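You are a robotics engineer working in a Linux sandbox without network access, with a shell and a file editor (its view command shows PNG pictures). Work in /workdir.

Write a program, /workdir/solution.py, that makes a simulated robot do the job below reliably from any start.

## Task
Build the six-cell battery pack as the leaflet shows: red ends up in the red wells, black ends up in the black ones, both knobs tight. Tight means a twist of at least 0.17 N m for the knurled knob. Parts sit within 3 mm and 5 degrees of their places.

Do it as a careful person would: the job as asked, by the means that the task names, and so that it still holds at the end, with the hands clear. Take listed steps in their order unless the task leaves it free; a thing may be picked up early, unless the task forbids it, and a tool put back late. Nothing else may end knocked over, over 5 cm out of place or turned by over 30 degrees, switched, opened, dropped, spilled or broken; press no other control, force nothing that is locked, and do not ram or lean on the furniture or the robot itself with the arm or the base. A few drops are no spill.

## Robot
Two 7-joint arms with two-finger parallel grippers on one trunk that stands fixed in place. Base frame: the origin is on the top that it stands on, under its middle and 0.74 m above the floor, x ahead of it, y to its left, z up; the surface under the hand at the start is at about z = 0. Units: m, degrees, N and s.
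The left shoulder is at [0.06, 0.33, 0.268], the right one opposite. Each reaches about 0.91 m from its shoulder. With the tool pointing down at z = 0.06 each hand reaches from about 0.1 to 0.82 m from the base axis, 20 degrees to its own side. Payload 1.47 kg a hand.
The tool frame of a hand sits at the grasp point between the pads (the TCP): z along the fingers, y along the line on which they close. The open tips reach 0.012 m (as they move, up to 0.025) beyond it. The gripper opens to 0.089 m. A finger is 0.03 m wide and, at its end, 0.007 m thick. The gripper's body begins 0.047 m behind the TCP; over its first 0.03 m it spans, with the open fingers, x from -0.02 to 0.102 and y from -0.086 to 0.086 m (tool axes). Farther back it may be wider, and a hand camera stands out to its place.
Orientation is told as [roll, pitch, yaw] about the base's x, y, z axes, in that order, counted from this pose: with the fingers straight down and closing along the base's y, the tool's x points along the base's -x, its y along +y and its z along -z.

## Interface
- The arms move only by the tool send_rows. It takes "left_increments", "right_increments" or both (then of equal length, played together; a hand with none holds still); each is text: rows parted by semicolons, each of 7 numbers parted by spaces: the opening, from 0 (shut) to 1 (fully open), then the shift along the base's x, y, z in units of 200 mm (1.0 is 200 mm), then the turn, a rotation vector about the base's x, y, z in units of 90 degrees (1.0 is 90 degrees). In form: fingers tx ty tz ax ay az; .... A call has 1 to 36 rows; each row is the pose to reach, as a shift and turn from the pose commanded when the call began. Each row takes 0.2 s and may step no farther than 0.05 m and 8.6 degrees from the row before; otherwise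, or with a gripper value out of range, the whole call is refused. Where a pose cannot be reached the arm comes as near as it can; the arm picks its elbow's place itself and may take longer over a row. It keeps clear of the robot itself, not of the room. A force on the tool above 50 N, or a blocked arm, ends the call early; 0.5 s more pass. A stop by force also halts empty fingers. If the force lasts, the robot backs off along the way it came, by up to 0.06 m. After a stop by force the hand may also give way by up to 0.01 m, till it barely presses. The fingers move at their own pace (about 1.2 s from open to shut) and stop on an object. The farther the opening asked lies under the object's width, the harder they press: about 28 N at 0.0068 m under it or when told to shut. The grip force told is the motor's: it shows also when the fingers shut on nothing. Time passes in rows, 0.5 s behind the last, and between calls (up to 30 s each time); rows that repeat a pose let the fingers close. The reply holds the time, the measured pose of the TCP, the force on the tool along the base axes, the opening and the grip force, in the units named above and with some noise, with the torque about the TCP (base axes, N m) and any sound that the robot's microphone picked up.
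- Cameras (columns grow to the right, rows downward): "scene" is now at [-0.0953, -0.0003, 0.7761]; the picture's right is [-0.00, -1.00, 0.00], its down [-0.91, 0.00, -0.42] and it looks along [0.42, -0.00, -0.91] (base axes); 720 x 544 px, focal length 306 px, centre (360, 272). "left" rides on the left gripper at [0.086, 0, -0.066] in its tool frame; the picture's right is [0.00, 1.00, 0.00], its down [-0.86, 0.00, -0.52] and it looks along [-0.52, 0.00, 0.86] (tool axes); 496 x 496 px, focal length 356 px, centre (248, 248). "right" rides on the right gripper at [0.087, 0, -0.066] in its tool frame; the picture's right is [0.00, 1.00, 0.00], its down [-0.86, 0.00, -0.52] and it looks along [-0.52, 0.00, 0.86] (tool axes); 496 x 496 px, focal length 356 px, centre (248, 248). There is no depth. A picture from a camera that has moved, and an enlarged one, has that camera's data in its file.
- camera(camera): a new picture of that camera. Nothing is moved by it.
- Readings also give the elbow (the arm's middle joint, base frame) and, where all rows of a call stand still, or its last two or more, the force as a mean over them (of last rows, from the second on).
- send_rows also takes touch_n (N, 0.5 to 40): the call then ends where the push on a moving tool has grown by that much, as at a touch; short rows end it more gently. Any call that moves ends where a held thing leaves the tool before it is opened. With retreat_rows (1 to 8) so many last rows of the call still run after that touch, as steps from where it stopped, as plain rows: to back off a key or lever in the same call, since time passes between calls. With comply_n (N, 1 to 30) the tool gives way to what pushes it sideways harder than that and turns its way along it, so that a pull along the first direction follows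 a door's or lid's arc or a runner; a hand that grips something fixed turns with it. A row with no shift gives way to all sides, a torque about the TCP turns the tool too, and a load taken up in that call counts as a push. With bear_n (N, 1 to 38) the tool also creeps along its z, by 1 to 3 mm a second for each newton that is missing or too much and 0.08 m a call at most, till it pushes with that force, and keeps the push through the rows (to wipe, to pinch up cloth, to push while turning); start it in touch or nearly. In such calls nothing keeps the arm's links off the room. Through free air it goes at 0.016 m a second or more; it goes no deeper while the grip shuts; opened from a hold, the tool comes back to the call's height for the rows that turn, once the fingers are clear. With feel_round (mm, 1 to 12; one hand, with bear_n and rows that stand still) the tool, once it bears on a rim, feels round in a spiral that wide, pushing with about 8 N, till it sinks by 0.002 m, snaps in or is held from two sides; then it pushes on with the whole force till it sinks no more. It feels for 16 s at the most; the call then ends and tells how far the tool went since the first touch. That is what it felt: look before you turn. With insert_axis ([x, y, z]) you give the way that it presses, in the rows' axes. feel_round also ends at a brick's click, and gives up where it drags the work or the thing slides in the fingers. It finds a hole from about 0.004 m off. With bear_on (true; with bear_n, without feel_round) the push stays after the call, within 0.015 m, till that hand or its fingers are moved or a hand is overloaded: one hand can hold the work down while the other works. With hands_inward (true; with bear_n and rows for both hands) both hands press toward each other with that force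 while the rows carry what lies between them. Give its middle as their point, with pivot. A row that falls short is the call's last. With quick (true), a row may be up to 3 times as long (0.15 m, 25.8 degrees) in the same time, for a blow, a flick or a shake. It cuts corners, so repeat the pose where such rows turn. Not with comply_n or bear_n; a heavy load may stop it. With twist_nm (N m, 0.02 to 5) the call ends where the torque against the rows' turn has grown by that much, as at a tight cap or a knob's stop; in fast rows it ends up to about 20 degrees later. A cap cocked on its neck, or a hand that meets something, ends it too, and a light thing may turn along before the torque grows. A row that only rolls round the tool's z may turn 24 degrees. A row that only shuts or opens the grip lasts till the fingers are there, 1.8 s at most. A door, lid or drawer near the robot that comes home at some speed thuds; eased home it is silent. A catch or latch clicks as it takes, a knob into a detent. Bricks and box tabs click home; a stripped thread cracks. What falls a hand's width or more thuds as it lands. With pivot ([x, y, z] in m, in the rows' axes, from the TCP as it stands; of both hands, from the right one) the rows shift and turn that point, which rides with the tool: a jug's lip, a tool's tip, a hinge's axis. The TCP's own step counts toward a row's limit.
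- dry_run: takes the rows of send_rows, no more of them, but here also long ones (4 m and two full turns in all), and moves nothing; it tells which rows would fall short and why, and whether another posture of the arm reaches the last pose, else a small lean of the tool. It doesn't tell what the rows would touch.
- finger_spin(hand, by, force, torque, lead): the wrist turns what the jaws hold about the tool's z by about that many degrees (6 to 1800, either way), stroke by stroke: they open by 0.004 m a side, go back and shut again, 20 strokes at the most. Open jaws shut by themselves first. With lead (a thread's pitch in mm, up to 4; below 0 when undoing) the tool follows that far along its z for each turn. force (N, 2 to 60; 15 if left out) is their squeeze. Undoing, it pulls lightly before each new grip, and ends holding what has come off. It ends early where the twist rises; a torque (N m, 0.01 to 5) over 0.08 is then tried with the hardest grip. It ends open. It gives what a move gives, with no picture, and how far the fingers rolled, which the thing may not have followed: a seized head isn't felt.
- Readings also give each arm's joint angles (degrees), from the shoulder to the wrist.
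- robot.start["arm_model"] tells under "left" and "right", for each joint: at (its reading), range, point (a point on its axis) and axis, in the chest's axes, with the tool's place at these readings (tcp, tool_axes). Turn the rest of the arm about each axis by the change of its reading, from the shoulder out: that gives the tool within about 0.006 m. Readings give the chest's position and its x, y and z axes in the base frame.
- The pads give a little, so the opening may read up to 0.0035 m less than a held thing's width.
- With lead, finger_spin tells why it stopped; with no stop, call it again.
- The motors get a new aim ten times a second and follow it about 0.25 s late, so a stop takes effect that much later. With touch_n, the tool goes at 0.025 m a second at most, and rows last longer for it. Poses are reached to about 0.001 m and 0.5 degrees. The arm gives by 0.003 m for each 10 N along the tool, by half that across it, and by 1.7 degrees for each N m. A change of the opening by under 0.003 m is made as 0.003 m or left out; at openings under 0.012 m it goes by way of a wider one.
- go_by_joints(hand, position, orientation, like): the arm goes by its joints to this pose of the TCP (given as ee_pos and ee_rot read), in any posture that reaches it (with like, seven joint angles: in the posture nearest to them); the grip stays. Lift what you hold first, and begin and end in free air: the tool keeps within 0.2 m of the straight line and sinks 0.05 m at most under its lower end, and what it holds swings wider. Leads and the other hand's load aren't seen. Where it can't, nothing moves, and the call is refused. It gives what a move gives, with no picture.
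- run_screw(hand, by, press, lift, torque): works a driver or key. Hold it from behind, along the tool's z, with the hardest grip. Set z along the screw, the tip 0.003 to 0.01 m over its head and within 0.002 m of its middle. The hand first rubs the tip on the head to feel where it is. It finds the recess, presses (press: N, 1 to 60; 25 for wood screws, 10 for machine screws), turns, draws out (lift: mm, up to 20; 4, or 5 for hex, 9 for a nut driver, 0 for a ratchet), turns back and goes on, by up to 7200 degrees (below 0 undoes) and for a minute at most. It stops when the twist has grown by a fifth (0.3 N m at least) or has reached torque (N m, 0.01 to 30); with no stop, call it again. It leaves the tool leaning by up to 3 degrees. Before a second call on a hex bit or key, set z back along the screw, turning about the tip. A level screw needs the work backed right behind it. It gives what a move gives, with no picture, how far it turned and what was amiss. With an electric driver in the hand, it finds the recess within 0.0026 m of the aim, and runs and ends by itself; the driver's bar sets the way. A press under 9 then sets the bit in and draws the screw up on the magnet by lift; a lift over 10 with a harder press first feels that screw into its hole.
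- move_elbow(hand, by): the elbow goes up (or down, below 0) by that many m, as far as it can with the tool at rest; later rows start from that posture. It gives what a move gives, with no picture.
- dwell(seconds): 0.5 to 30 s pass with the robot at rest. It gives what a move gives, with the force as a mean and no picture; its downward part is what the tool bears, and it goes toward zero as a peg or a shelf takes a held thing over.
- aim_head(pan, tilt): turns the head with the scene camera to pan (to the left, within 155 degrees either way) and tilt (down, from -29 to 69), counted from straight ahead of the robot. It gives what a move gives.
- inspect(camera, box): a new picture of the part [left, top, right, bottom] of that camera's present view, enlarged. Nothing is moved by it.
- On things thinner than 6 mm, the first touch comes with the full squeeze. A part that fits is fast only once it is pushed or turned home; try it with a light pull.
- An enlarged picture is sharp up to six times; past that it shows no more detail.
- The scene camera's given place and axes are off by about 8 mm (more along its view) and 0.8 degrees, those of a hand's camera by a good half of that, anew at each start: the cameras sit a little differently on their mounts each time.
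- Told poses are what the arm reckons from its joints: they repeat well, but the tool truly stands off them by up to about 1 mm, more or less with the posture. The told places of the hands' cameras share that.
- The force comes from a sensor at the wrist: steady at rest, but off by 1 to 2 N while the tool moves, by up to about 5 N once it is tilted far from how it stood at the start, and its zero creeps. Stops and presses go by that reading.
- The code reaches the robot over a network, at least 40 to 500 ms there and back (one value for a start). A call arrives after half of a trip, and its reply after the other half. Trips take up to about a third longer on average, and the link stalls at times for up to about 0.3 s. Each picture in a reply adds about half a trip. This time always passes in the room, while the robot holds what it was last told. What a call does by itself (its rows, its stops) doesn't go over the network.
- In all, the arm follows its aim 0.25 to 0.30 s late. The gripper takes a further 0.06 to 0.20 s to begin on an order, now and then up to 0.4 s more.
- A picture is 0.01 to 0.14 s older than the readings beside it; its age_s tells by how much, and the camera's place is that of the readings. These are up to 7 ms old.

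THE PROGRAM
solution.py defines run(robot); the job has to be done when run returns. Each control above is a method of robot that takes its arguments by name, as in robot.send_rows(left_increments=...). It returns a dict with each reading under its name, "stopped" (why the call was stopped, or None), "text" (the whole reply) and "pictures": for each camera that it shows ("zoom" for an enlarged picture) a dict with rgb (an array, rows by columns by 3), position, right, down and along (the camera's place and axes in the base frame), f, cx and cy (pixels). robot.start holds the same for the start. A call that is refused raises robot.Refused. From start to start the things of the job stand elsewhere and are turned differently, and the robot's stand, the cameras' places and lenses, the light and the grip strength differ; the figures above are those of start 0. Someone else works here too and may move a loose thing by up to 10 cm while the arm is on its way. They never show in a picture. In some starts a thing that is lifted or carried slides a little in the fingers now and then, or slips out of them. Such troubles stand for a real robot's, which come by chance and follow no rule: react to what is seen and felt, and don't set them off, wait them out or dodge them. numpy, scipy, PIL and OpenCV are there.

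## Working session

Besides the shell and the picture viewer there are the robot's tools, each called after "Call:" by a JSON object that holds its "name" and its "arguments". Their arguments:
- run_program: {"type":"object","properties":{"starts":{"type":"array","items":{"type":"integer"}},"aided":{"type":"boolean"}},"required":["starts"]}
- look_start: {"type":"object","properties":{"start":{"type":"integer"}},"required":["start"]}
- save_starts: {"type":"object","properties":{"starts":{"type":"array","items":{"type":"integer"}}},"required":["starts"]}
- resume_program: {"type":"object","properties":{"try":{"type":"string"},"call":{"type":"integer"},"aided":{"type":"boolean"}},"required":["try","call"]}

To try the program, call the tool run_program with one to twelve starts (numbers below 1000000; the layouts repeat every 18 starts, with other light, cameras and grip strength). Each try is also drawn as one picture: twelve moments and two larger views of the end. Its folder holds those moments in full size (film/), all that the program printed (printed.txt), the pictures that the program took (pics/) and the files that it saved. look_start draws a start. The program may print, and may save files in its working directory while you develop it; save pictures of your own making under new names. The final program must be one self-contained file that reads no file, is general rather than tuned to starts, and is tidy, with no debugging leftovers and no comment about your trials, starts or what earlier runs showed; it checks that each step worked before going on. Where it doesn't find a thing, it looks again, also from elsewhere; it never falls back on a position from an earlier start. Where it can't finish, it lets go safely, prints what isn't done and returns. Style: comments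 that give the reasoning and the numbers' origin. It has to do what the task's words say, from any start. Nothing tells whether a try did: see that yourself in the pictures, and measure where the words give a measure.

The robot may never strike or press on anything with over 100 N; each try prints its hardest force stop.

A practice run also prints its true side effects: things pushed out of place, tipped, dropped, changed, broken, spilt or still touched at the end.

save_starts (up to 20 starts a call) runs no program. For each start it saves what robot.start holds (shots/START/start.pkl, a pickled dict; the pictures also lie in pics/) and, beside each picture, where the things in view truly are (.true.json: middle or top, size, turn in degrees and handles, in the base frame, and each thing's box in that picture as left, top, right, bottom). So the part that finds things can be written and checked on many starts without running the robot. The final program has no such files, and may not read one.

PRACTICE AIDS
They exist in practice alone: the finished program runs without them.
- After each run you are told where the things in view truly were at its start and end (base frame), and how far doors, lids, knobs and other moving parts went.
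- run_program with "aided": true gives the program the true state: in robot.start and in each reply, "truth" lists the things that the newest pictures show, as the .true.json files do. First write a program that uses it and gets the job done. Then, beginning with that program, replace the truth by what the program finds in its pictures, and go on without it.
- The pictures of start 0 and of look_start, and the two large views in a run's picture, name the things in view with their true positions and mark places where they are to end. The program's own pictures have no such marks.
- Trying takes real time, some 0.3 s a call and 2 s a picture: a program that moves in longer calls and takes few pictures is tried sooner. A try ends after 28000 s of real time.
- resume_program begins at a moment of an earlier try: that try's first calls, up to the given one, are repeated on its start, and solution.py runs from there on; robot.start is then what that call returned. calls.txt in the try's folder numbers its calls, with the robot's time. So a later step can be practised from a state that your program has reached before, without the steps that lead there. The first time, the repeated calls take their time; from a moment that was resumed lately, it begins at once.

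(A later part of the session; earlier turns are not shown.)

```bash
cd /workdir; cat src/75_handle.py
```

```text
# ---------------------------------------------------------------- taking and putting

CREEP = 0.005  # m/s: the arm stops 0.25 s late and gives 0.3 mm per N, so a touch at this speed ends 4 N harder
# Offsets at which a part that does not go in is tried again, the nearest first: mm along x and y, and degrees.
SEARCH = sorted(itertools.product(range(-2, 3), range(-2, 3), (0, -0.5, 0.5)),
                key=lambda s: np.hypot(s[0], s[1]) + 2.4 * abs(s[2]))
TIGHT, TIGHT_ENOUGH = 0.25, 0.2  # N m: the task asks for 0.17, and the wrist's sensor is off by a few hundredths
LEAD = 0.8 * MM  # M5
ON_PACK = (4, 3, 2, 1), (0.5 * MM, 0.5 * MM, 5 * MM, 2, 2, 2)  # for confirm(): wells and studs fix all but the height


class Handler(Station):
    """Takes parts, measures them in the fingers, and puts them down."""

    def __init__(self, robot):
        super().__init__(robot)
        self.pushed = []  # where a part lay, and which way it was pushed

    def confirm(self, hand, part, reaches, firm):
        """The part where one more picture shows it, close to where it should be; None if it is not there."""
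        view = hand.look(part.middle, part.kind.size + 0.05)
        view.blockers = self.world.blockers(part, part.middle)
        T, score = fit(part.kind.shape, part.pose, [view], reaches, firm)
        DEV.log("confirm", DEV.D(T, part.pose), "%.2f" % score)  # DEV
        return Part(part.kind, T, score) if score > THERE else None

    def pick(self, part, grip):
        hand, kind = grip.hand, part.kind
        hand.asked = grip.opening
        self.travel(hand, shifted(part.pose @ grip.tool, grip.way_out))
        # A last look from here: the part may have been moved, and the arm errs here as it will at the grip.
        lean = 1e-3 if np.abs(part.pose[2, :3]).max() > 0.9999 else 1
        seen = self.confirm(hand, part, (3, 2, 1.2, 0.8), (3 * MM, 3 * MM, 0.3 * MM, lean, lean, 2))
        if seen is None or apart(seen.pose, part.pose)[0] > 4 * MM:
            raise Trouble(f"the {kind.name} has moved")
        goal = seen.pose @ grip.tool
        hand.settle(shifted(goal, grip.way_out))
        hover = hand.pose
        if not hand.feel(-grip.way_out, 0.015, 3.5):
            hand.settle(goal, tip_reach(grip.width) * Z, 0.02)
            hand.fingers(0)
        # The pads give by up to 3.5 mm.
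        if hand.asked or not -4.5 * MM < hand.opening - grip.width < 2 * MM:
            hand.fingers(grip.opening)
            hand.go(hover, 0.04)
            hand.missed.append(goal)
            raise Trouble(f"the fingers did not close on the {kind.name}")
        self.world.loose.remove(part)
        # Closing has drawn the part to the middle and squared it to the pads.
        held = inv(hand.pose) @ seen.pose
        R = swing(held[:3, :3] @ grip.tool[:3, 1], Y) @ held[:3, :3]
        hand.load, hand.width = Part(kind, pose(R, held[:3, 3] * [1, 0, 1])), grip.width
        hand.shift(np.linalg.norm(grip.way_out) * Z)  # straight up, as it may hang on a post
        self.weigh_up(hand)

    def weigh_up(self, hand):
        """Measures where the held part sits in the fingers, and whether it has slid since the last look."""
        load = hand.load
        view = hand.look(apply(hand.pose, load.middle), load.kind.size + 0.04).seen_from_tool()
        # The pads fix the part along their y, and about their x and z; it can only slide between them.
        T, score = fit(load.kind.shape, load.pose, [view], (1.5, 1, 0.7), (0.7 * MM, 0.2 * MM, 0.3 * MM, 0.3, 0.7, 0.3))
        tries = [fit(load.kind.shape, shifted(load.pose, view.down * by * MM), [view], (4, 3, 2, 1.2, 0.7),
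                     (1.5 * MM, 0.2 * MM, 3 * MM, 0.3, 6, 0.3)) for by in (0, 4, 8)]
        slid, better = max(tries, key=lambda t: t[1])
        DEV.held(load, T, score, slid, better)  # DEV
        least = THERE
        if better > score + 0.1:
            T, score, least = slid, better, SURE
        if score < least or not hand.holds():
            raise Trouble(f"the {load.kind.name} does not sit in the fingers as it should")
        load.pose = T

    def let_go(self, hand, gap):
        """Opens the fingers by that much and draws them clear; returns the part, which is then a loose one."""
        part = Part(hand.load.kind, hand.pose @ hand.load.pose)
        hand.fingers(hand.width + gap)
        hand.load = None
        self.world.loose.append(part)
        hand.shift(way_clear(hand.pose[None], hand.width, part)[0], 0.03)
        return part

    def carry(self, hand, target, height):
        """Brings the held part to that height over the target, and sees how it sits in the fingers there."""
        self.travel(hand, shifted(target @ inv(hand.load.pose), height * Z))
        self.weigh_up(hand)

    def set_down(self, hand, target):
        """Lowers the held part at the target till it touches the board, and leaves it there."""
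        self.carry(hand, target, 15 * MM)
        hand.settle(shifted(target @ inv(hand.load.pose), 15 * MM * Z))
        hand.feel(-20 * MM * Z, CREEP, 2.5)
        DEV.log("set down at", DEV.D(hand.pose @ hand.load.pose, target))  # DEV
        part = self.let_go(hand, 2 * LET_GO)
        part.pose = part.kind.settled(part.pose)

    def put_aside(self, hand):
        """Gets rid of the held part after a trouble, when it may hang from the fingers otherwise than is thought."""
        held = Part(hand.load.kind, hand.pose @ hand.load.pose)
        if not self.world.on_stud(held):  # there its thread may have taken, and it would lift the pack
            grip, R = Grip(inv(hand.load.pose), hand.width, 0), held.pose[:3, :3]
            grip.hand = hand
            spots = free_spots(held.kind, squared(R), grip, self.world) or free_spots(held.kind, R, grip, self.world)
            if not spots:
                raise Trouble(f"there is no room to set the {held.kind.name} down")
            goal, high = spots[0][1] @ grip.tool, CRUISE + 0.06  # room for a plate that hangs by its end
            hand.rise(high)
            self.travel(hand, pose(goal[:3, :3], (*goal[:2, 3], high)))
            hand.feel((goal[2, 3] - 5 * MM - high) * Z, CREEP, 2.5)
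        self.let_go(hand, 2 * LET_GO)

    def sight_pack(self, hand):
        """The carrier's pose as this arm, in this posture, reckons it."""
        world = self.world
        view = hand.look(world.carrier[:3, 3] + (world.top - DECK) / 2 * Z, 0.17)
        view.blockers = world.blockers(CARRIER, world.carrier[:3, 3]) + view.held
        T, score = fit(CARRIER, world.carrier, [view], (2.5, 1.5, 1, 0.7), (2 * MM, 2 * MM, 0.3 * MM, 0.01, 0.01, 1))
        DEV.log("carrier", DEV.D(T, world.carrier), "%.2f" % score)  # DEV
        return T if score > SURE else world.carrier

    def line_up(self, hand, seat, target):
        """Brings the held part to 3 mm over the mouth of its seat; returns the tool's pose with the part seated."""
        world, kind, load = self.world, seat.kind, hand.load
        entry = max(seat.mouth, world.top - target[2, 3] + kind.half[2] if kind is CELL else 0)
        end = -seat.up * kind.half[2] * Z  # the end that goes in first
        self.carry(hand, target, entry + 10 * MM)
        if entry > seat.mouth + 10 * MM:  # it passes between other cells, 4 mm from each
            hand.settle(shifted(target @ inv(load.pose), (entry + 5 * MM) * Z), apply(load.pose, end))
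            if hand.feel((seat.mouth + 3 * MM - entry) * Z, 0.02, 3.5):
                raise Trouble(f"the {kind.name} met something above its place")
            self.weigh_up(hand)
        goal = self.sight_pack(hand) @ inv(world.carrier) @ target @ inv(load.pose)
        hand.settle(shifted(goal, (seat.mouth + 3 * MM) * Z), apply(load.pose, end), 0.02)
        DEV.log("miss", (apply(hand.pose @ load.pose, end) - apply(goal @ load.pose, end))[:2] / MM, DEV.D(hand.pose, goal))  # DEV
        return goal

    def insert(self, hand, seat, target):
        """Lowers the held part into its seat, as far as the fingers have room; feels for the way where it catches."""
        goal = self.line_up(hand, seat, target)
        short = release_height(seat.kind, (target @ inv(hand.load.pose))[None], hand.width, self.world.solids())[0][0]
        first, free = hand.pose, hand.force
        at, untried = SEARCH[0], [s for s in SEARCH[1:] if not (seat.kind.round and s[2])]
        for _ in range(24):
            hand.feel((goal[2, 3] + (short or -3 * MM) - hand.pose[2, 3]) * Z, CREEP)
            DEV.log("peck", at, "short %d left %.1f" % (short / MM, (hand.pose[2, 3] - goal[2, 3]) / MM), DEV.D(hand.pose, first))  # DEV
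            if hand.pose[2, 3] - goal[2, 3] < short + min(2.5 * MM, seat.mouth / 2):
                return
            # Press with about 6 N: a chamfer then leads the part in, or at least tells which way to go.
            hand.shift(-2 * MM * Z, CREEP)
            push = hand.force - free
            DEV.log("press", push, np.array(hand.read("moment")) * 100)  # DEV
            if push[2] > 2.5:
                hint = (*np.add(at[:2], np.round(unit(push[:2]))), at[2])
                at = untried.pop(untried.index(hint) if np.hypot(*push[:2]) > 0.8 and hint in untried else 0)
                hand.shift(4 * MM * Z, 0.02)
                hand.go(pose(turn(Z, at[2]) @ first[:3, :3], (*first[:2, 3] + np.array(at[:2]) * MM, hand.pose[2, 3])))
        raise Trouble(f"the {seat.kind.name} does not go in")

    def start_thread(self, hand, seat, target):
        """Sets the held knob on its stud and turns it till a light pull shows that the thread has taken."""
        self.line_up(hand, seat, target)
        first = hand.pose
        for at in [s for s in SEARCH if not s[2]][:9]:
            hand.settle(shifted(first, np.array(at) * MM), speed=0.02)
            above, free = hand.pose, hand.force
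            if not hand.feel(-8 * MM * Z, CREEP):
                raise Trouble("the knob missed its stud")
            hand.shift(-1 * MM * Z, CREEP)
            DEV.log("stud", at, DEV.D(hand.pose @ hand.load.pose, target), hand.force - free)  # DEV
            angles = np.arange(7, min(300, hand.chain.wind(hand.read("joint angles")[6]) - 15), 7)
            turns = [hand.load.pose @ pose(turn(Z, -a)) @ inv(hand.load.pose) for a in angles]
            if hand.play([hand.pose @ T for T in turns]):
                raise Trouble("the knob jams on its stud")
            DEV.log("turned", angles[-1], hand.force - free)  # DEV
            # Each millimetre pulls with about 3 N more; twice that would lift the pack's end.
            for _ in range(5):
                hand.shift(MM * Z, CREEP)
                DEV.log("pull", free[2] - hand.force[2])  # DEV
                if free[2] - hand.force[2] > 2:
                    hand.shift(-MM * Z, CREEP)
                    return
            hand.play([above @ T for T in turns[::-1]])
        raise Trouble("the knob's thread does not take")

    def screw_on(self, hand, seat, target):
        """Screws the held knob onto its stud; returns it as a loose part, still to be checked."""
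        self.start_thread(hand, seat, target)
        knob, hand.load = Part(KNOB, hand.pose @ hand.load.pose), None
        self.world.loose.append(knob)
        self.run_down(hand, knob.middle)
        hand.shift(20 * MM * Z)
        return knob

    def run_down(self, hand, axis):
        """Spins the knob between the fingers till it is tight; `axis` is a point on its stud."""
        slips = []
        for _ in range(10):  # it has six turns to go
            stop = hand.call("finger_spin", hand=hand.side, by=720, force=20, torque=TIGHT, lead=LEAD / MM)["stopped"]
            hand.asked = hand.opening
            if stop:
                # Weak fingers slip round the knob before TIGHT is reached; the reply tells at what twist.
                slips += [float(twist) for twist in re.findall(r"about (\d+\.\d+) N m", stop)]
                if "rose to the torque" in stop or len(slips) > 1 and max(slips) >= TIGHT_ENOUGH:
                    return
                if not 0 < len(slips) < 3:
                    raise Trouble(f"the knob could not be turned: {stop}")
            # The strokes leave the tool leaning by a degree or so.
            hand.settle(pose(upright(heading(hand.pose[:3, 0])), (*axis[:2], hand.pose[2, 3])), speed=0.02)
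        raise Trouble("the knob does not get tight")

    def tighten(self, knob):
        """Takes a knob that is already on its stud and runs it down."""
        world = self.world
        plans = takeable(grips(knob, 1, True), knob, self.hands, world)
        if not plans:
            raise Trouble("the knob on the stud cannot be reached")
        grip = plans[0]
        hand, hand.asked = grip.hand, grip.opening
        self.travel(hand, shifted(knob.pose @ grip.tool, grip.way_out))
        seen = self.confirm(hand, knob, *ON_PACK)
        if seen is None:
            raise Trouble("the knob is not on its stud")
        hand.settle(shifted(levelled(seen.pose, seen.middle[2]) @ grip.tool, grip.way_out))
        if hand.feel(-grip.way_out, 0.015, 3.5):
            raise Trouble("a finger met something beside the knob")
        self.run_down(hand, seen.middle)
        hand.shift(grip.way_out)

    def nudge(self, part):
        """Pushes a part that the fingers cannot get round; a push that did not move it is not tried twice."""
        for hand, tool, slide in pushes(part, self.hands, self.world)[:150]:
            push = np.append(part.middle, 20 * MM * unit(slide))
            if any(np.linalg.norm(push - done) < 8 * MM for done in self.pushed) or alike(tool[None], hand.missed):
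                continue
            self.make_way(hand)
            if self.rehearse(hand, 0, [(tool, None), (shifted(tool, slide), None)]) is None:
                break
            hand.missed.append(tool)
        else:
            self.pushed.clear()
            raise Trouble(f"the {part.kind.name} cannot be taken where it lies")
        self.pushed.append(push)
        hand.asked = 0
        self.travel(hand, shifted(tool, 20 * MM * Z))
        hand.settle(shifted(tool, 20 * MM * Z))
        if not hand.feel(-20 * MM * Z, CREEP):
            hand.feel(slide, 0.01, 10)
            DEV.log("nudged", slide / MM, hand.force)  # DEV
            hand.shift(-3 * MM * unit(slide))
        hand.shift(25 * MM * Z)
        self.survey()
```

```bash
cd /workdir; cat src/80_job.py; grep -n "park\|go_to_rest\|def travel" src/*.py
```

```text
# ---------------------------------------------------------------- the job

class Job(Handler):
    """Builds the pack step by step, checks each part, and starts afresh from a look after any trouble."""

    def __init__(self, robot):
        super().__init__(robot)
        self.steps = []
        self.tight = False
        self.in_work = None  # the part last chosen
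        self.vexing = []     # places where a part gave trouble; others are tried first

    def leaflet(self):
        """The leaflet's steps in its order, each a list of seats. Heights in mm over the carrier's top face."""
        cells = [[Seat(f"the cell in well {k + 1}", CELL, WELLS[k], 13, 22, flip=not red)
                  for k in range(6) if self.red_wells[k] == red] for red in (True, False)]
        return cells + [[Seat("the grid", GRID, (0, 0), 44.5, 38)],
                        [Seat(f"bridge {k + 1}", BRIDGE, ((k - 1) * PITCH, 0), 54.5, 3) for k in range(3)],
                        [Seat("the cover", COVER, (0, 0), 65.5, 15)],
                        [Seat(f"knob {k + 1}", KNOB, POSTS[k], 77, 5) for k in range(2)]]

    def choose(self, seat):
        """The loose part to see to next: one on or by the pack, else the one that lies most as the seat wants it."""
        world = self.world
        if not any(part.kind is seat.kind for part in world.loose):
            self.search(seat.kind)
        parts = [part for part in world.loose if part.kind is seat.kind]
        if not parts:
            raise NotFound(f"no {seat.kind.name} was found")
        return max(parts, key=lambda part: 9 * world.over_pack(part.middle, 0.03) + seat.up * part.pose[2, 2]
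                   - 0.5 * sum(np.linalg.norm(part.middle - place) < 0.02 for place in self.vexing))

    def in_reach(self, plans, part):
        """The first of the planned grips that the robot itself says it can carry out."""
        known = {hand: len(hand.missed) for hand in self.hands}
        for grip in plans:
            hand, stops = grip.hand, np.array([part.pose @ grip.tool, grip.target @ grip.tool])
            if not alike(stops, hand.missed[known[hand]:]).any():
                self.make_way(hand)
                miss = self.rehearse(hand, grip.opening, zip(stops, (None, Part(part.kind, inv(grip.tool)))))
                if miss is None:
                    hand.tried.append(stops[0])
                    return grip
                hand.missed.append(miss)
        return None

    def accept(self, part, seats):
        """Counts the part as built in if it sits in one of the seats."""
        for seat in seats:
            if seat.holds(part, self.world.carrier):
                self.world.loose.remove(part)
                self.world.built.append(part)
                self.world.staged.clear()
                seat.part = part
                for hand in self.hands:
                    hand.missed, hand.tried = [], []
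                DEV.log("DONE", seat.name, DEV.P(inv(self.world.carrier) @ part.pose))  # DEV
                return True
        return False

    def advance(self, seats):
        """Moves one part: into the first of these empty seats, or to where it can be taken for that."""
        world, seat = self.world, seats[0]
        self.in_work = self.choose(seat)
        part = self.examine(self.in_work)
        if self.accept(part, seats):
            return
        if world.on_stud(part):
            self.tighten(part)
            return
        grip = self.in_reach(straight_in(part, seat, self.hands, world), part)
        if grip is None:
            self.stage(part, seat)
            return
        DEV.log("DIRECT", DEV.G(grip, part))  # DEV
        hand = grip.hand
        self.pick(part, grip)
        hand.tried.append(grip.target @ grip.tool)
        if seat.kind is KNOB:
            part = self.screw_on(hand, seat, grip.target)
        else:
            self.insert(hand, seat, grip.target)
            part = self.let_go(hand, LET_GO)
        part.pose = grip.target
        seen = self.confirm(hand, part, *ON_PACK)
        if seen:
            part.pose = seen.pose
            self.accept(part, seats)

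    def stage(self, part, seat):
        """Sets a part that cannot go straight in down on the board, better turned or with more room round it."""
        # As a last resort the hand feels its way down close to an arm's foot, or where a leaflet may stand.
        plans = (by_way_of_board(part, seat, self.hands, self.world, daring) for daring in (False, True))
        grip = self.in_reach(itertools.chain.from_iterable(plans), part)
        if grip is None:
            # What an arm reaches depends on the posture it comes from, so next time every grip gets a new chance.
            for hand in self.hands:
                hand.missed.clear()
            self.nudge(part)
            return
        DEV.log("STAGE", DEV.G(grip, part))  # DEV
        self.pick(part, grip)
        self.world.staged.append(grip.target[:3, 3])
        self.set_down(grip.hand, grip.target)

    def review(self, seats):
        """Looks at the pack from two sides; a part that is not in its seat counts as a loose one again."""
        world = self.world
        views = self.look_round(Part(GRID, shifted(world.carrier, (world.top - DECK) * Z)), 0.17)
        for seat in [seat for seat in seats if seat.part]:
            part = seat.part
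            for view in views:
                view.blockers = world.blockers(part, part.middle)
            part.pose, score = fit(part.kind.shape, part.pose, views, (3, 2, 1.5, 1), (3 * MM,) * 3 + (3,) * 3)
            DEV.log("review", seat.name, DEV.P(inv(world.carrier) @ part.pose), "%.2f" % score)  # DEV
            if score < SURE or not seat.holds(part, world.carrier):
                world.built.remove(part)
                world.loose.append(part)
                seat.part = None

    def free_hands(self):
        """Sets down what a hand still holds."""
        for hand in self.hands:
            if hand.holds():
                try:
                    self.put_aside(hand)
                except OutOfReach:
                    self.park(hand)
                    self.put_aside(hand)
            hand.load = None

    def recover(self):
        """Frees the hands after a trouble, looks for what has fallen, and looks over the table again."""
        if self.in_work:
            self.vexing.append(self.in_work.middle)
        fallen = [(hand.load.kind, hand.pose[:3, 3]) for hand in self.hands if hand.load and not hand.holds()]
        self.free_hands()
        for kind, place in fallen:
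            self.world.missing[kind].append(place)
            self.rummage(kind, place)
        self.survey()

    def do_step(self, step):
        # A part may take a push, two turns by way of the board and its insertion; the rest is for troubles.
        upset, tries = False, 6 * len(step) + 16
        self.survey()
        while tries > 0:
            tries -= 1
            seats = [seat for seat in step if seat.part is None]
            try:
                if upset:
                    self.recover()
                    upset = False
                if seats:
                    self.advance(seats)
                    continue
                self.review(step)
                if all(seat.part for seat in step):
                    return
            except (Trouble, ValueError) as trouble:  # the latter from a fit to a picture that shows too little
                print(f"Trying again: {trouble}.")
                DEV.trouble(trouble)  # DEV
                upset = True
                if isinstance(trouble, NotFound):  # the whole table has been searched
                    tries -= 7
        raise Trouble(f"a {step[0].kind.name} could not be put in")

    def build(self):
        carrier = retry(self.find_kit)
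        for hand in self.hands:
            retry(self.true_hand, hand, hand is self.hands[0])
        retry(self.true_head, carrier)
        self.steps = self.leaflet()
        for step in self.steps:
            self.do_step(step)
        # Tightening one knob takes load off the other, so each is tried once more.
        for seat in self.steps[-1]:
            retry(self.tighten, seat.part)
        self.tight = True
        DEV.end(self)  # DEV

    def finish(self):
        """Leaves the hands empty and clear, and tells what is not done."""
        for action in (self.free_hands, *(functools.partial(self.park, hand) for hand in self.hands)):
            try:
                retry(action)
            except Trouble as trouble:
                print(f"While clearing the hands: {trouble}.")
        missing = [seat.name for step in self.steps for seat in step if seat.part is None]
        if self.tight and not missing:
            print("The pack is built and both knobs are tight.")
        elif self.steps:
            print("Not done:", ", ".join(missing) or "the last check of the knobs")
        else:
            print("Not done: the whole pack")


def retry(action, *arguments):
    """Tries the action up to three times."""
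    for _ in range(2):
        try:
            return action(*arguments)
        except Trouble as trouble:
            print(f"Trying again: {trouble}.")
            DEV.trouble(trouble)  # DEV
    return action(*arguments)


def run(robot):
    job = Job(robot)
    try:
        job.build()
    except (Trouble, ValueError) as trouble:
        print(f"Stopped: {trouble}.")
        DEV.log("GAVE UP", trouble)  # DEV
    job.finish()
src/50_hand.py:181:    def go_to_rest(self):
src/70_station.py:15:    def park(self, hand):
src/70_station.py:24:            hand.go_to_rest()
src/70_station.py:27:                hand.go_to_rest()
src/70_station.py:33:                self.park(other)
src/70_station.py:63:    def travel(self, hand, goal):
src/70_station.py:80:            hand.go_to_rest()
src/70_station.py:123:            self.park(hand)
src/70_station.py:144:        self.park(hand)
src/70_station.py:184:            self.park(hand)
src/80_job.py:128:                    self.park(hand)
src/80_job.py:184:        for action in (self.free_hands, *(functools.partial(self.park, hand) for hand in self.hands)):
```

```bash
cd /workdir; cat src/70_station.py; cat src/65_plan.py
```

```text
# ---------------------------------------------------------------- moving about and looking

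class Station:
    """The robot at its table: both hands, the head's camera, and what they have found."""

    def __init__(self, robot):
        self.readings = dict(robot.start)
        self.hands = [Hand(robot, side, self.readings) for side in ("left", "right")]
        self.world = None
        self.head_mount, self.head_white = np.eye(4), np.zeros(2)
        DEV.job = self  # DEV

    # -- moving

    def park(self, hand):
        def away():
            return apart(hand.pose, hand.rest)[0] > 0.02

        # Rows would only wind up an arm whose wrist has flipped over.
        if away() and hand.read("joint angles")[5] > 0:
            with contextlib.suppress(OutOfReach):
                self.travel(hand, hand.rest)
        if away():
            hand.go_to_rest()
        elif hand.askew > 15:
            with contextlib.suppress(Trouble):
                hand.go_to_rest()

    def make_way(self, hand):
        """Parks the other hand, and this one too if its arm has to be straightened."""
        for other in self.hands:
            if other is not hand or hand.askew > 50 and not hand.load:
                self.park(other)

    def course(self, hand, start, joints, goal, openings, load):
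        """Poses up, across and down to the goal, no higher than it takes for fingers and load to clear everything."""
        height = hand.rest[2, 3]
        if self.world is not None:
            # The robot keeps clear of itself, and going higher would not help with that.
            solids = [thing for thing in self.world.solids() if thing not in (self.world.mast, *self.world.feet)]
            bodies = [(gripper(*(round(o, 2) for o in openings)), np.eye(4))]
            bodies += [(bulk(load.kind), load.pose)] if load else []
            # Someone may stand a cell anywhere meanwhile: stay over a standing cell's top in any case.
            sag = min((apply(at, cloud.points) @ T[2, :3]).min() for cloud, at in bodies for T in (start, goal))
            for level in np.arange(BOARD + 82 * MM - sag, height, 0.015):
                up, across, down = hand.route(start, joints, goal, level)
                if all(cloud.room(np.array(across) @ at, solids).min() > 10 * MM for cloud, at in bodies):
                    return up, across, down
        return hand.route(start, joints, goal, height)

    def rehearse(self, hand, opening, legs):
        """Has the robot try the legs, each a goal and a load, without moving; returns the first goal out of reach."""
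        poses, joints = [hand.pose], hand.read("joint angles")
        for goal, load in legs:
            up, across, down = self.course(hand, poses[-1], joints, goal, [opening], load)
            # A dry run takes 36 rows, but long ones.
            poses += up[-1:] + across[::-(len(across) // 12 + 1)][::-1] + down[::-(len(down) // 4 + 1)][::-1]
            if not hand.reaches(poses[1:]):
                return goal
            joints = hand.chain.solve(goal)[0][0]
        return None

    def travel(self, hand, goal):
        if goal is not hand.rest:
            self.make_way(hand)
        for _ in range(2):
            up, across, down = self.course(hand, hand.pose, hand.read("joint angles"), goal,
                                           [hand.opening, hand.asked], hand.load)
            # Near the table the hand feels its way, which is slower.
            high = [T for T in down if T[2, 3] > CRUISE - MM and not hand.load]
            stop = hand.cruise(up + across + high, goal)
            if stop or goal is hand.rest or hand.sag < 0.09:
                stop = stop or hand.cruise(down[len(high):], goal, touch_n=5)
                if stop:
                    if not hand.load:  # a load that slips is no fault of the goal's
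                        hand.tried.append(goal)
                    raise Trouble(f"the {hand.side} arm was stopped on its way: {stop}")
                return
            # The arm picks its elbow's place itself; swung this far out, it would bring the forearm down on things.
            hand.go_to_rest()
        hand.missed.append(goal)
        raise OutOfReach(f"the {hand.side} elbow swings out")

    # -- looking

    def head_look(self, point=None, span=0.4):
        """A picture of the head's camera, enlarged round the point if one is given."""
        call = self.hands[0].call
        if point is None:
            view = self.head = View(call("camera", camera="scene")["pictures"]["scene"], self.head_mount)
        else:
            box = zoom_box(self.head, point, span)
            view = View(call("inspect", camera="scene", box=box)["pictures"]["zoom"], self.head_mount)
        view.white = self.head_white
        DEV.view("scene", view)  # DEV
        return view

    def vantage(self, part, span, used, seen_from):
        """The hand and the pose for a clear look at the part, from another side than the earlier ones."""
        world = self.world
        poses = np.array([over(part.middle, yaw, slant, height) for yaw in range(0, 360, 30)
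                          for slant in (15, 34) for height in (CRUISE, CRUISE + 0.06, CRUISE + 0.13)])
        eyes = (poses @ CAMERA)[:, :3, 3]
        distance = np.linalg.norm(eyes - part.middle, axis=1)
        cost = 8 * distance + 40 * np.maximum(0, span - 1.39 * distance)  # a picture spans 1.39 times its distance
        cost += 8 * world.hidden(part, poses)
        cost += [sum(max(0, 40 - angle(eye - part.middle, e - part.middle)) / 6 for e in seen_from) for eye in eyes]
        cost[gripper(OPEN).room(poses, world.solids()) < 10 * MM] = np.inf
        options = []
        for hand in self.hands:
            strain, q = hand.strain(poses, world)
            total = cost + strain + np.abs(q - hand.read("joint angles")).max(1) / 120
            total += 8 * (used not in (None, hand))  # pictures from one arm agree best
            options.append((total.min(), hand, poses[total.argmin()]))
        least, hand, goal = min(options, key=lambda option: option[0])
        if np.isinf(least):
            raise Trouble(f"no hand can look at the {part.kind.name}")
        return hand, goal

    def find_kit(self):
        """Finds the kit with the head's camera; returns the carrier's pose as that camera tells it."""
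        for hand in self.hands:
            self.park(hand)
        for pan in (None, 0, 30, -30):
            if pan is not None:
                self.hands[0].call("aim_head", pan=pan, tilt=62)
            board = find_board(self.head_look())
            if board is not None:
                carrier, score = find_carrier(self.head_look(board[:3, 3], 0.25), levelled(board, DECK))
                DEV.log("kit", DEV.P(board), DEV.P(carrier), score)  # DEV
                if score > 0.6:
                    self.world = World(levelled(carrier, DECK), [hand.chain.shoulder for hand in self.hands])
                    return carrier
        raise Trouble("the kit's board and carrier were not found")

    def true_hand(self, hand, first):
        """Finds how the hand's camera sits on its mount, from its own fingers and the carrier."""
        world, carrier_views, finger_views = self.world, [], []
        outward = heading(world.carrier[:3, 3] - hand.chain.shoulder)
        for yaw, height in ((80, 0.16), (0, 0.21), (-80, 0.16)):
            self.travel(hand, over(world.carrier[:3, 3], outward + yaw * hand.out, 28, height))
            carrier_views.append(hand.look(world.carrier[:3, 3], 0.17))
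        # Over the light table the black fingers stand out best.
        self.park(hand)
        for opening, span in ((40 * MM, 0.1), (OPEN, 0.2)):
            hand.fingers(opening)
            view = hand.look(hand.pose[:3, 3], span)
            view.fingers = []
            finger_views.append((view, finger_shape(hand.opening)))
        tries = [true_camera(pose(None, z * Z), world.carrier, finger_views, [], (9, 6, 4, 2.5, 1.5))
                 for z in (-9 * MM, 0, 9 * MM)]
        mount = max(tries, key=lambda t: t[2])[0]
        carrier_views[1].pose = carrier_views[1].told @ mount
        # The head's camera, not yet trued, may be 40 mm off.
        carrier = find_carrier(carrier_views[1], world.carrier, 3)[0]
        mount, carrier, score = true_camera(mount, carrier, finger_views, carrier_views, (5, 3, 2, 1.2, 0.8))
        DEV.log("mount", hand.side, mount[:3, 3] / MM, np.degrees(rotvec(mount[:3, :3])), DEV.P(carrier), score)  # DEV
        if first:
            world.board = world.carrier = levelled(carrier, DECK)
            self.red_wells = red_wells(carrier_views[1], carrier)
        if score < 0.72:  # one well off, four of the six still fit
            raise Trouble(f"the {hand.side} camera could not be trued")
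        # Each arm's reckoning is off by a millimetre or so: count both from where the carrier stands.
        hand.mount, hand.white = mount, white_of(carrier_views[1], carrier)
        hand.bias = hand.bias + world.carrier[:3, 3] - carrier[:3, 3]
        hand.offset[:3] += world.carrier[:3, 3] - carrier[:3, 3]

    def true_head(self, carrier):
        """Sets the head's camera right: it showed the carrier at that pose, and the hands measured the true one."""
        board = self.world.board
        views = [self.head_look(apply(carrier, (x, 0.03, 0))) for x in (-0.17, 0.17)]
        # The board's long edges tell the camera's aim better than the small carrier does.
        seen, score = fit(BOARD_SHAPE + CARRIER, carrier, views, (8, 5, 3, 2, 1.5), (0.02, 0.02, 0.02, 1, 1, 2), 5)
        DEV.log("head", DEV.P(seen), score)  # DEV
        if score < 0.7:
            seen = carrier
        self.head_white = white_of(views[0], seen)
        self.head.pose = board @ inv(seen) @ self.head.pose
        self.head_mount = inv(self.head.told) @ self.head.pose

    def survey(self, span=0.44):
        """Finds the loose parts afresh with the head's camera, the arms out of its way."""
        for hand in self.hands:
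            self.park(hand)
        world, known = self.world, self.world.loose
        world.loose = [part for part in known if world.over_pack(part.middle)]  # too hidden to find again
        depth = world.board[0, 3] + 0.14  # from the robot to the leaflets
        views = [self.head_look(np.append(depth / 2 + 0.03, apply(world.board, (x, 0, -0.02))[1:]), depth)
                 for x in (0, -0.27, 0.27, -0.54, 0.54) if abs(x) < span]
        for kind, view in itertools.product(KINDS, views):
            spot(kind, view, world, span)
        # A part that is lacking now may just be hidden from the head.
        for part in known:
            if len(world.all(part.kind)) < part.kind.count and world.is_new(part, span):
                world.loose.append(part)
        DEV.log("survey", *[p.kind.name[:2] + DEV.P(p.pose) for p in world.loose])  # DEV

    def look_round(self, part, span, count=2):
        """Pictures of the part from different sides, by the hand that sees it best."""
        used, views = None, []
        for _ in range(count + 12):  # close to the robot itself, most poses are out of reach
            hand, goal = self.vantage(part, span, used, [view.eye for view in views])
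            self.make_way(hand)
            if self.rehearse(hand, OPEN, [(goal, None)]) is not None:
                DEV.log("no vantage", hand.side, DEV.P(goal))  # DEV
                hand.missed.append(goal)
                continue
            used, hand.asked = hand, OPEN
            self.travel(hand, goal)
            views.append(hand.look(part.middle, span))
            if len(views) == count:
                return views
        raise Trouble(f"no hand gets to look at the {part.kind.name}")

    def rummage(self, kind, place):
        """Looks from three sides for a part that is not yet known, within 0.12 m of the place."""
        world = self.world
        views = self.look_round(Part(kind, pose(None, (*place[:2], DECK))), 0.4, 3)
        part = seek(kind, [Sighting(view, world) for view in views], place, world)
        DEV.log("rummage", kind.name, place / MM, part and (DEV.P(part.pose), "%.2f" % part.score))  # DEV
        if part:
            world.loose.append(part)

    def search(self, kind):
        """Looks for a lacking part: with the head, with a hand where one was lost and all over, then farther out."""
        world = self.world
        places = apply(world.board, [(x, y, 0) for x in (0, -0.2, 0.2, -0.4, 0.4) for y in (0.08, -0.1)])
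        looks = [functools.partial(self.rummage, kind, place) for place in (*world.missing[kind][:-3:-1], *places)]
        for look in (self.survey, *looks, functools.partial(self.survey, 0.8)):
            with contextlib.suppress(Trouble):
                look()
            if any(part.kind is kind for part in world.loose):
                return

    def examine(self, part):
        """Measures a part from two sides with a hand's camera; looks over its neighbours too."""
        world, views = self.world, self.look_round(part, max(0.15, part.kind.size + 0.06))
        found = identify(part.kind, [Sighting(view, world, part) for view in views], part.middle, 0.018, world, part)
        if part in world.loose:
            world.loose.remove(part)
        if found is None:
            world.missing[part.kind].append(part.middle)
            raise Trouble(f"the {part.kind.name} is not where it was seen")
        DEV.log("examined", part.kind.name, DEV.P(found.pose), "%.2f" % found.score, "was", DEV.P(part.pose))  # DEV
        world.loose.append(found)
        for other in world.loose[:-1]:
            if all(view.inside(view.project(other.middle), 40) for view in views):
                better = identify(other.kind, [Sighting(view, world, other) for view in views], other.middle, 0.012,
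                                  world, other)
                other.pose = (better or other).pose
        return found


def over(point, yaw, slant, height):
    """The upright tool pose at that height from which the camera sees the point `slant` degrees off plumb."""
    R = upright(yaw)
    back = (height - CAMERA[2, 3] - point[2]) * np.tan(np.radians(slant)) - CAMERA[0, 3]
    return pose(R, (*(point + back * R[:, 0])[:2], height))
# ---------------------------------------------------------------- choosing grips

LEAST_ROOM = 1.2 * MM  # what the arm's steps and a close look may be off by together


class Seat:
    """A part's place in the pack, in the carrier's axes."""

    def __init__(self, name, kind, xy, z, mouth, flip=False):
        self.name, self.kind = name, kind
        self.up = -1 if flip else 1  # which way the part's own z points when it is in
        self.pose = pose(turn(X, 180 * flip), (*xy, z * MM))
        self.mouth = mouth * MM      # how far above its seat the part first meets the pack
        yaws = range(0, 360, 15) if kind.round else (0,) if kind is COVER else (0, 180)
        self.ways = np.array([pose(turn(Z, yaw) @ self.pose[:3, :3], self.pose[:3, 3]) for yaw in yaws])
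< truncated lines 274-339 >
... 12 * MM / min(length, 25 * MM) + 5 * MM / depth + abs(u) / (25 * MM) + lean / 40
                        tool = pose(axes, axes @ (u, 0, tip - tip_reach(width)))
                        out.append(Grip(tool, width, cost + 2 * abs(c[2])))
    return sorted(out, key=lambda grip: grip.cost)


def tightness(room):
    """A cost that grows as the room shrinks."""
    return np.where(room < LEAST_ROOM, np.inf, 4 * MM / np.clip(room, LEAST_ROOM, 12 * MM))


def way_clear(tools, width, part):
    """For each tool pose, the shift up in the fingers' own plane after which they clear the part by 10 mm."""
    ups = unit(Z - tools[:, 2:3, 1] * tools[:, :3, 1])
    tips = block((-16 * MM, -width / 2, 0), (16 * MM, width / 2, tip_reach(width)))
    lowest = np.einsum("nij,kj,ni->nk", tools[:, :3, :3], tips, ups).min(1) + (tools[:, :3, 3] * ups).sum(1)
    return ups * ((apply(part.pose, part.kind.points) @ ups.T).max(0) - lowest + 10 * MM)[:, None]


def takeable(candidates, part, hands, world):
    """Those of the grips that a hand can get to, with the costs of getting there added."""
    others, out = world.without(part).solids(), []
    for width in {grip.width for grip in candidates}:
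        group = [grip for grip in candidates if grip.width == width]
        tools = part.pose @ np.array([grip.tool for grip in group])
        ways = way_clear(tools, width, part)
        cost, openings = np.full(len(group), np.inf), np.zeros(len(group))
        todo = np.flatnonzero(gripper(width - 2 * MM).room(tools, others, 2 * MM) > LEAST_ROOM)
        for gap, extra in ((6 * MM, 0), (3 * MM, 0.7)):
            opened, room = gripper(width + 2 * gap), np.zeros(len(group))
            room[todo] = 12 * MM
            for share in (0, 0.4, 1, 2):
                free = np.flatnonzero(room > LEAST_ROOM)
                on_way = tools[free]
                on_way[:, :3, 3] += share * ways[free]
                room[free] = np.minimum(room[free], opened.room(on_way, others))
                if share < 1:
                    room[free[opened.room(on_way, [part.solid()], 2 * MM) < 1.5 * MM]] = 0
            better = tightness(room) + extra < cost
            cost[better], openings[better] = tightness(room)[better] + extra, width + 2 * gap
            todo = todo[cost[todo] > 1]
        # The hand takes a last look before it comes down; from beyond the pack it may see nothing of the part.
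        hovers = tools.copy()
        hovers[:, :3, 3] += ways
        hidden = world.hidden(part, hovers)
        cost += np.where(hidden > 0.9, np.inf, 3 * hidden)
        free = np.flatnonzero(np.isfinite(cost))
        for hand in hands if len(free) else ():
            for k, strain in zip(free, hand.strain(tools[free], world)[0]):
                if np.isfinite(strain):
                    grip = copy.copy(group[k])
                    grip.hand, grip.opening, grip.way_out = hand, openings[k], ways[k]
                    grip.cost += cost[k] + strain
                    out.append(grip)
    return sorted(out, key=lambda grip: grip.cost)


def release_height(kind, tools, width, solids):
    """How far short of its seat each tool pose has to stop so that the opening fingers touch nothing, and its room."""
    short, room, todo = np.zeros(len(tools)), np.zeros(len(tools)), np.arange(len(tools))
    # Only a cell is guided deep enough (22 mm) to be let slide the rest of the way.
    for height in np.arange(0, 15 if kind is CELL else 1, 2) * MM:
        raised = tools[todo]
        raised[:, 2, 3] += height
        short[todo], room[todo] = height, gripper(width - 2 * MM, width + LET_GO).room(raised, solids)
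        todo = todo[room[todo] < 1.5 * MM]
    return short, room


def straight_in(part, seat, hands, world):
    """Grips with which the part can go from where it lies into its seat, the best first."""
    taken, targets = takeable(grips(part, seat.up, True), part, hands, world), world.carrier @ seat.ways
    for hand, width in {(grip.hand, grip.width) for grip in taken}:
        group = [grip for grip in taken if grip.hand is hand and grip.width == width]
        tools = np.concatenate([targets @ grip.tool for grip in group])
        _, first, same = np.unique(tools.round(4).reshape(-1, 16) + 0.0, axis=0, return_index=True, return_inverse=True)
        tools = tools[first]
        short, room = release_height(part.kind, tools, width, world.without(part).solids())
        strain, q = hand.strain(tools, world)
        cost = tightness(room) + short / (10 * MM) + strain
        if part.kind is KNOB:  # its thread is to be started in one turn of the wrist
            cost += np.maximum(0, 250 - hand.chain.wind(q[:, 6])) / 40
        # The camera sees most of the pack from one of its ends.
        cost += np.abs(tools[:, :3, 0] @ world.carrier[:3, 1]) / 2
        for grip, costs in zip(group, cost[same.reshape(len(group), -1)]):
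            grip.cost, grip.target = grip.cost + costs.min(), targets[costs.argmin()]
    # An easy plan costs 3 to 8; one that costs twice that is better split in two by way of the board.
    return sorted((grip for grip in taken if grip.cost < 16), key=lambda grip: grip.cost)


def rest_poses(kind, grip, top):
    """Ways to set down a part held with that tool pose: its own direction `top` up, or so nearly that it settles.

    Gives the cost and the part's turn for each. A bridge or a knob rights itself from 50 degrees, so 24 is safe.
    """
    tool, on_face = grip.tool, abs(top[2]) > 0.9
    slack = (0,) if kind is CELL and on_face else (0, 12, 24) if on_face or kind is CELL else (0, 8)
    # The cover is too wide for a grip that would turn it over in two steps. Held by its upper end, it can be let tip
    # over from much steeper, and passes between the fingers as it does.
    if kind is COVER and on_face and -tool[0, 3] * np.sign(tool[0, 2]) > 25 * MM:
        slack += (40, 50, 60)
    fingers, out = gripper(grip.width, grip.width + 2 * LET_GO), []
    for off in slack:
        lean = angle(top, -tool[:3, 2])
        if lean - off < 71 and (off == 0 or lean > off):
            R = swing(turn(np.cross(top, -tool[:3, 2]) + 1e-9, off) @ top, Z)
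            room = (fingers.points @ (R[2] @ tool[:3, :3]) - fingers.wants).min() + R[2] @ tool[:3, 3] + kind.depth(R)
            out.append((float(tightness(room)) + (lean - off) / 40 + off / 16, R))
    return [option for option in out if np.isfinite(option[0])]


def free_spots(kind, R, grip, world):
    """Places and headings on the board at which to set the part down, turned by R: costs and poses, the best first."""
    spots = apply(world.board, [(x, y, BOARD - DECK) for x in np.arange(-0.28, 0.29, 0.02)
                                for y in np.arange(-0.06, 0.125, 0.02)])
    solids = world.solids()
    edge = np.minimum(0.31 - np.abs(apply(inv(world.board), spots)[:, 0]), apply(inv(world.board), spots)[:, 1] + 0.09)
    # Room all round lets the part settle and be taken again from any side.
    around = np.min([thing.distance(spots + 0.006 * Z) for thing in solids[2:]] + [edge + 0.008], 0)
    around -= kind.half[0] if kind is CELL and abs(R[2, 2]) > 0.9 else kind.size / 2
    best = np.argsort(-around)[:40]
    best = best[around[best] > (-0.02 if kind.plate else 0.006)]
    if not len(best):
        return []
    let_go = pose(R, kind.depth(R) * Z)
    lying = kind.settled(let_go)
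    places = np.array([pose(turn(Z, yaw), spots[k]) @ pose(None, lying[:3, 3] * [-1, -1, 0])
                       for k in best for yaw in range(0, 360, 30)])
    targets = places @ let_go
    tools = targets @ grip.tool
    strain, q = grip.hand.strain(tools, world)
    # With its elbow folded by 160 degrees the arm begins to meet its own shoulder.
    cost = np.repeat(0.025 / np.clip(around[best], 0.005, 0.04), 12) + strain + np.maximum(0, q[:, 3] - 150) / 4
    if kind is COVER:  # lying along the board, it leaves room for a hand that leans far over to turn it
        cost += 6 * np.abs(targets[:, :3, 0] @ world.board[:3, 1])
    for place in world.staged:  # a part that has to be set down again is better off elsewhere
        cost += 2 * (np.linalg.norm(targets[:, :3, 3] - place, axis=1) < 0.03)
    free = np.flatnonzero(np.isfinite(cost))
    # Things may stand a few millimetres off where the head's camera saw them.
    room = np.min([gripper(grip.width, grip.width + 2 * LET_GO).room(tools[free], solids[2:], 0.02)]
                  + [bulk(kind).room(places[free] @ T, solids[2:], 0.02) for T in (let_go, lying)], 0)
    cost[free] += tightness(room - 5 * MM) * 2
    return [(cost[k], targets[k]) for k in np.argsort(cost) if np.isfinite(cost[k])]


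def turnings(part, up, way):
    """Grips for setting the part down, the best first: right way up (way 1), on its side (0) or upside down (-1)."""
    kind, out = part.kind, []
    for grip in grips(part, up, False):
        top, along = way * up * Z, grip.tool[:3, 2]
        if way == 0:
            axis = unit(along * [1, 1, 0] + 1e-9 * X) if kind.round else Y if kind.plate else X
            # A plate would stand on its edge for good; leaning by 33 degrees, it sinks onto its face when let go.
            top = unit(0.65 * up * kind.plate * Z - axis * np.sign(along @ axis + 1e-9))
        if abs(top @ grip.tool[:3, 1]) < (0.6 if kind.plate else 0.5):
            out += [Grip(grip.tool, grip.width, grip.cost + cost, R) for cost, R in rest_poses(kind, grip, top)]
    return sorted(out, key=lambda grip: grip.cost)


def leads_on(kind, target, seat, hands, world):
    """Whether a part that is set down at the target can be taken from there into its seat, or turned further."""
    lying = kind.settled(target)
    R = squared(lying[:3, :3])
    part, way = Part(kind, pose(R, (*lying[:2, 3], BOARD + kind.depth(R)))), round(seat.up * R[2, 2])
    if way == 1:
        return bool(straight_in(part, seat, hands, world))
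    options = [grip for better in range(way + 1, 2) for grip in turnings(part, seat.up, better)]
    return bool(takeable(options[::len(options) // 600 + 1], part, hands, world))


def by_way_of_board(part, seat, hands, world, daring):
    """Yields grips with which the part can be set down on the board nearer to the way it goes in."""
    kind, world = part.kind, world.without(part)
    # Right way up if a grip allows it; else onto its side; else just to a place with more room.
    for way in (1, 0, -1) if seat.up * part.pose[2, 2] < -0.5 else (1, 0):
        options, dead_ends = turnings(part, seat.up, way), []
        for first in range(0, len(options), 300):
            plans, tried = [], []
            for grip in takeable(options[first:first + 300], part, hands, world.without(part, daring)):
                # Grips that differ only in depth would find the same places.
                axes = grip.target @ grip.tool[:3, :3]
                if len(tried) < 8 and not any(hand is grip.hand and np.abs(axes[2] - row).max() < 0.1
                                              for hand, row in tried):
                    tried.append((grip.hand, axes[2]))
                    plans += [(grip.cost + cost, grip, T) for cost, T in free_spots(kind, grip.target, grip, world)]
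            offered = []
            for cost, grip, target in sorted(plans, key=lambda plan: plan[0]):
                if grip in offered or len(dead_ends) > 20 or alike(target[None], [plan.target for plan in dead_ends]):
                    continue
                plan = copy.copy(grip)
                plan.cost, plan.target = cost, target
                if leads_on(kind, target, seat, hands, world):
                    offered.append(grip)
                    yield plan
                else:
                    dead_ends.append(plan)
        yield from dead_ends


def push_starts(part, way):
    """Yields poses from which the shut fingers can push the part that way, how far off it they are, and a cost.

    They push with their flat side. Leaning in their own plane, they dip one corner of their tips into narrow gaps.
    """
    points, aside = apply(part.pose, bulk(part.kind).points), np.cross(Z, way)
    low, top = points[:, 2].min(), points[:, 2].max()
    ahead, beside = ((points - part.middle) @ axis for axis in (way, aside))
    starts = []
    for offset in np.array([0, -10, 10]) * MM:
        # A finger is 32 mm wide, and its knuckle stands 14 mm off the shut fingers' middle.
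        back, met = (ahead[np.abs(beside - offset) < width].min(initial=0) for width in (25 * MM, 5 * MM))
        starts += [(part.middle + offset * aside + (back - 17 * MM) * way, height, lean, met - back + 10 * MM)
                   for height in np.array([4, 8, 15]) * MM for lean in (-33, -20, 0, 20, 40)
                   if low + height < top - 5 * MM]
    if part.kind is GRID and part.tilt < 10:  # a corner fits 6 mm deep into its holes
        starts += [(apply(part.pose, (*well, 0)), 8 * MM, 40, 3 * MM) for well in WELLS]
    for (at, height, lean, gap), side in itertools.product(starts, (90, -90)):
        R = upright(heading(way) + side) @ turn(Y, lean)
        corner = (-15.75 * MM * np.sign(lean), 0, tip_reach(0))
        yield pose(R, (*at[:2], low + height) - R @ corner), gap, (abs((at - part.middle) @ aside) + height) / (8 * MM)


def pushes(part, hands, world):
    """Ways to push the part 25 mm toward where it can be taken, the best first: a hand, its pose and its shift."""
    world, points = world.without(part, daring=True), apply(part.pose, bulk(part.kind).points)
    others, some_grips, options = world.solids(), grips(part, 1, False)[::7], []
    for way in ring(1, 0, n=12) if not world.over_pack(part.middle) else ():
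        gaps = np.array([[thing.distance(points + by * MM * way).min() for thing in others] for by in (0, 8, 16, 25)])
        blocked = (gaps < np.minimum(gaps[0], 4 * MM) - MM).any()
        if blocked or world.floor(part.middle + 40 * MM * way) != world.floor(part.middle):
            continue
        tools, travel, cost = map(np.array, zip(*push_starts(part, way)))
        slides = (travel + 25 * MM)[:, None] * way
        cost += tightness(np.min([gripper(0).room([shifted(T, share * by) for T, by in zip(tools, slides)], others)
                                  for share in (0, 0.5, 1)], 0))
        if np.isfinite(cost).any():
            # What counts is how many good grips there are afterwards; failing any, how much room.
            after = takeable(some_grips, Part(part.kind, shifted(part.pose, 25 * MM * way)), hands, world)
            cost += (10 * MM / (np.maximum(gaps[-1], 0) + 10 * MM)).sum()
            cost -= way @ unit(world.carrier[:3, 3] - part.middle) / 2  # both arms work best round the pack
            cost -= np.log(0.001 + sum(grip.cost ** -2 for grip in after))
            for hand in hands:
                options += zip(cost + hand.strain(tools, world)[0], itertools.repeat(hand), tools, slides)
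    return [push for cost, *push in sorted(options, key=lambda option: option[0]) if np.isfinite(cost)]
```

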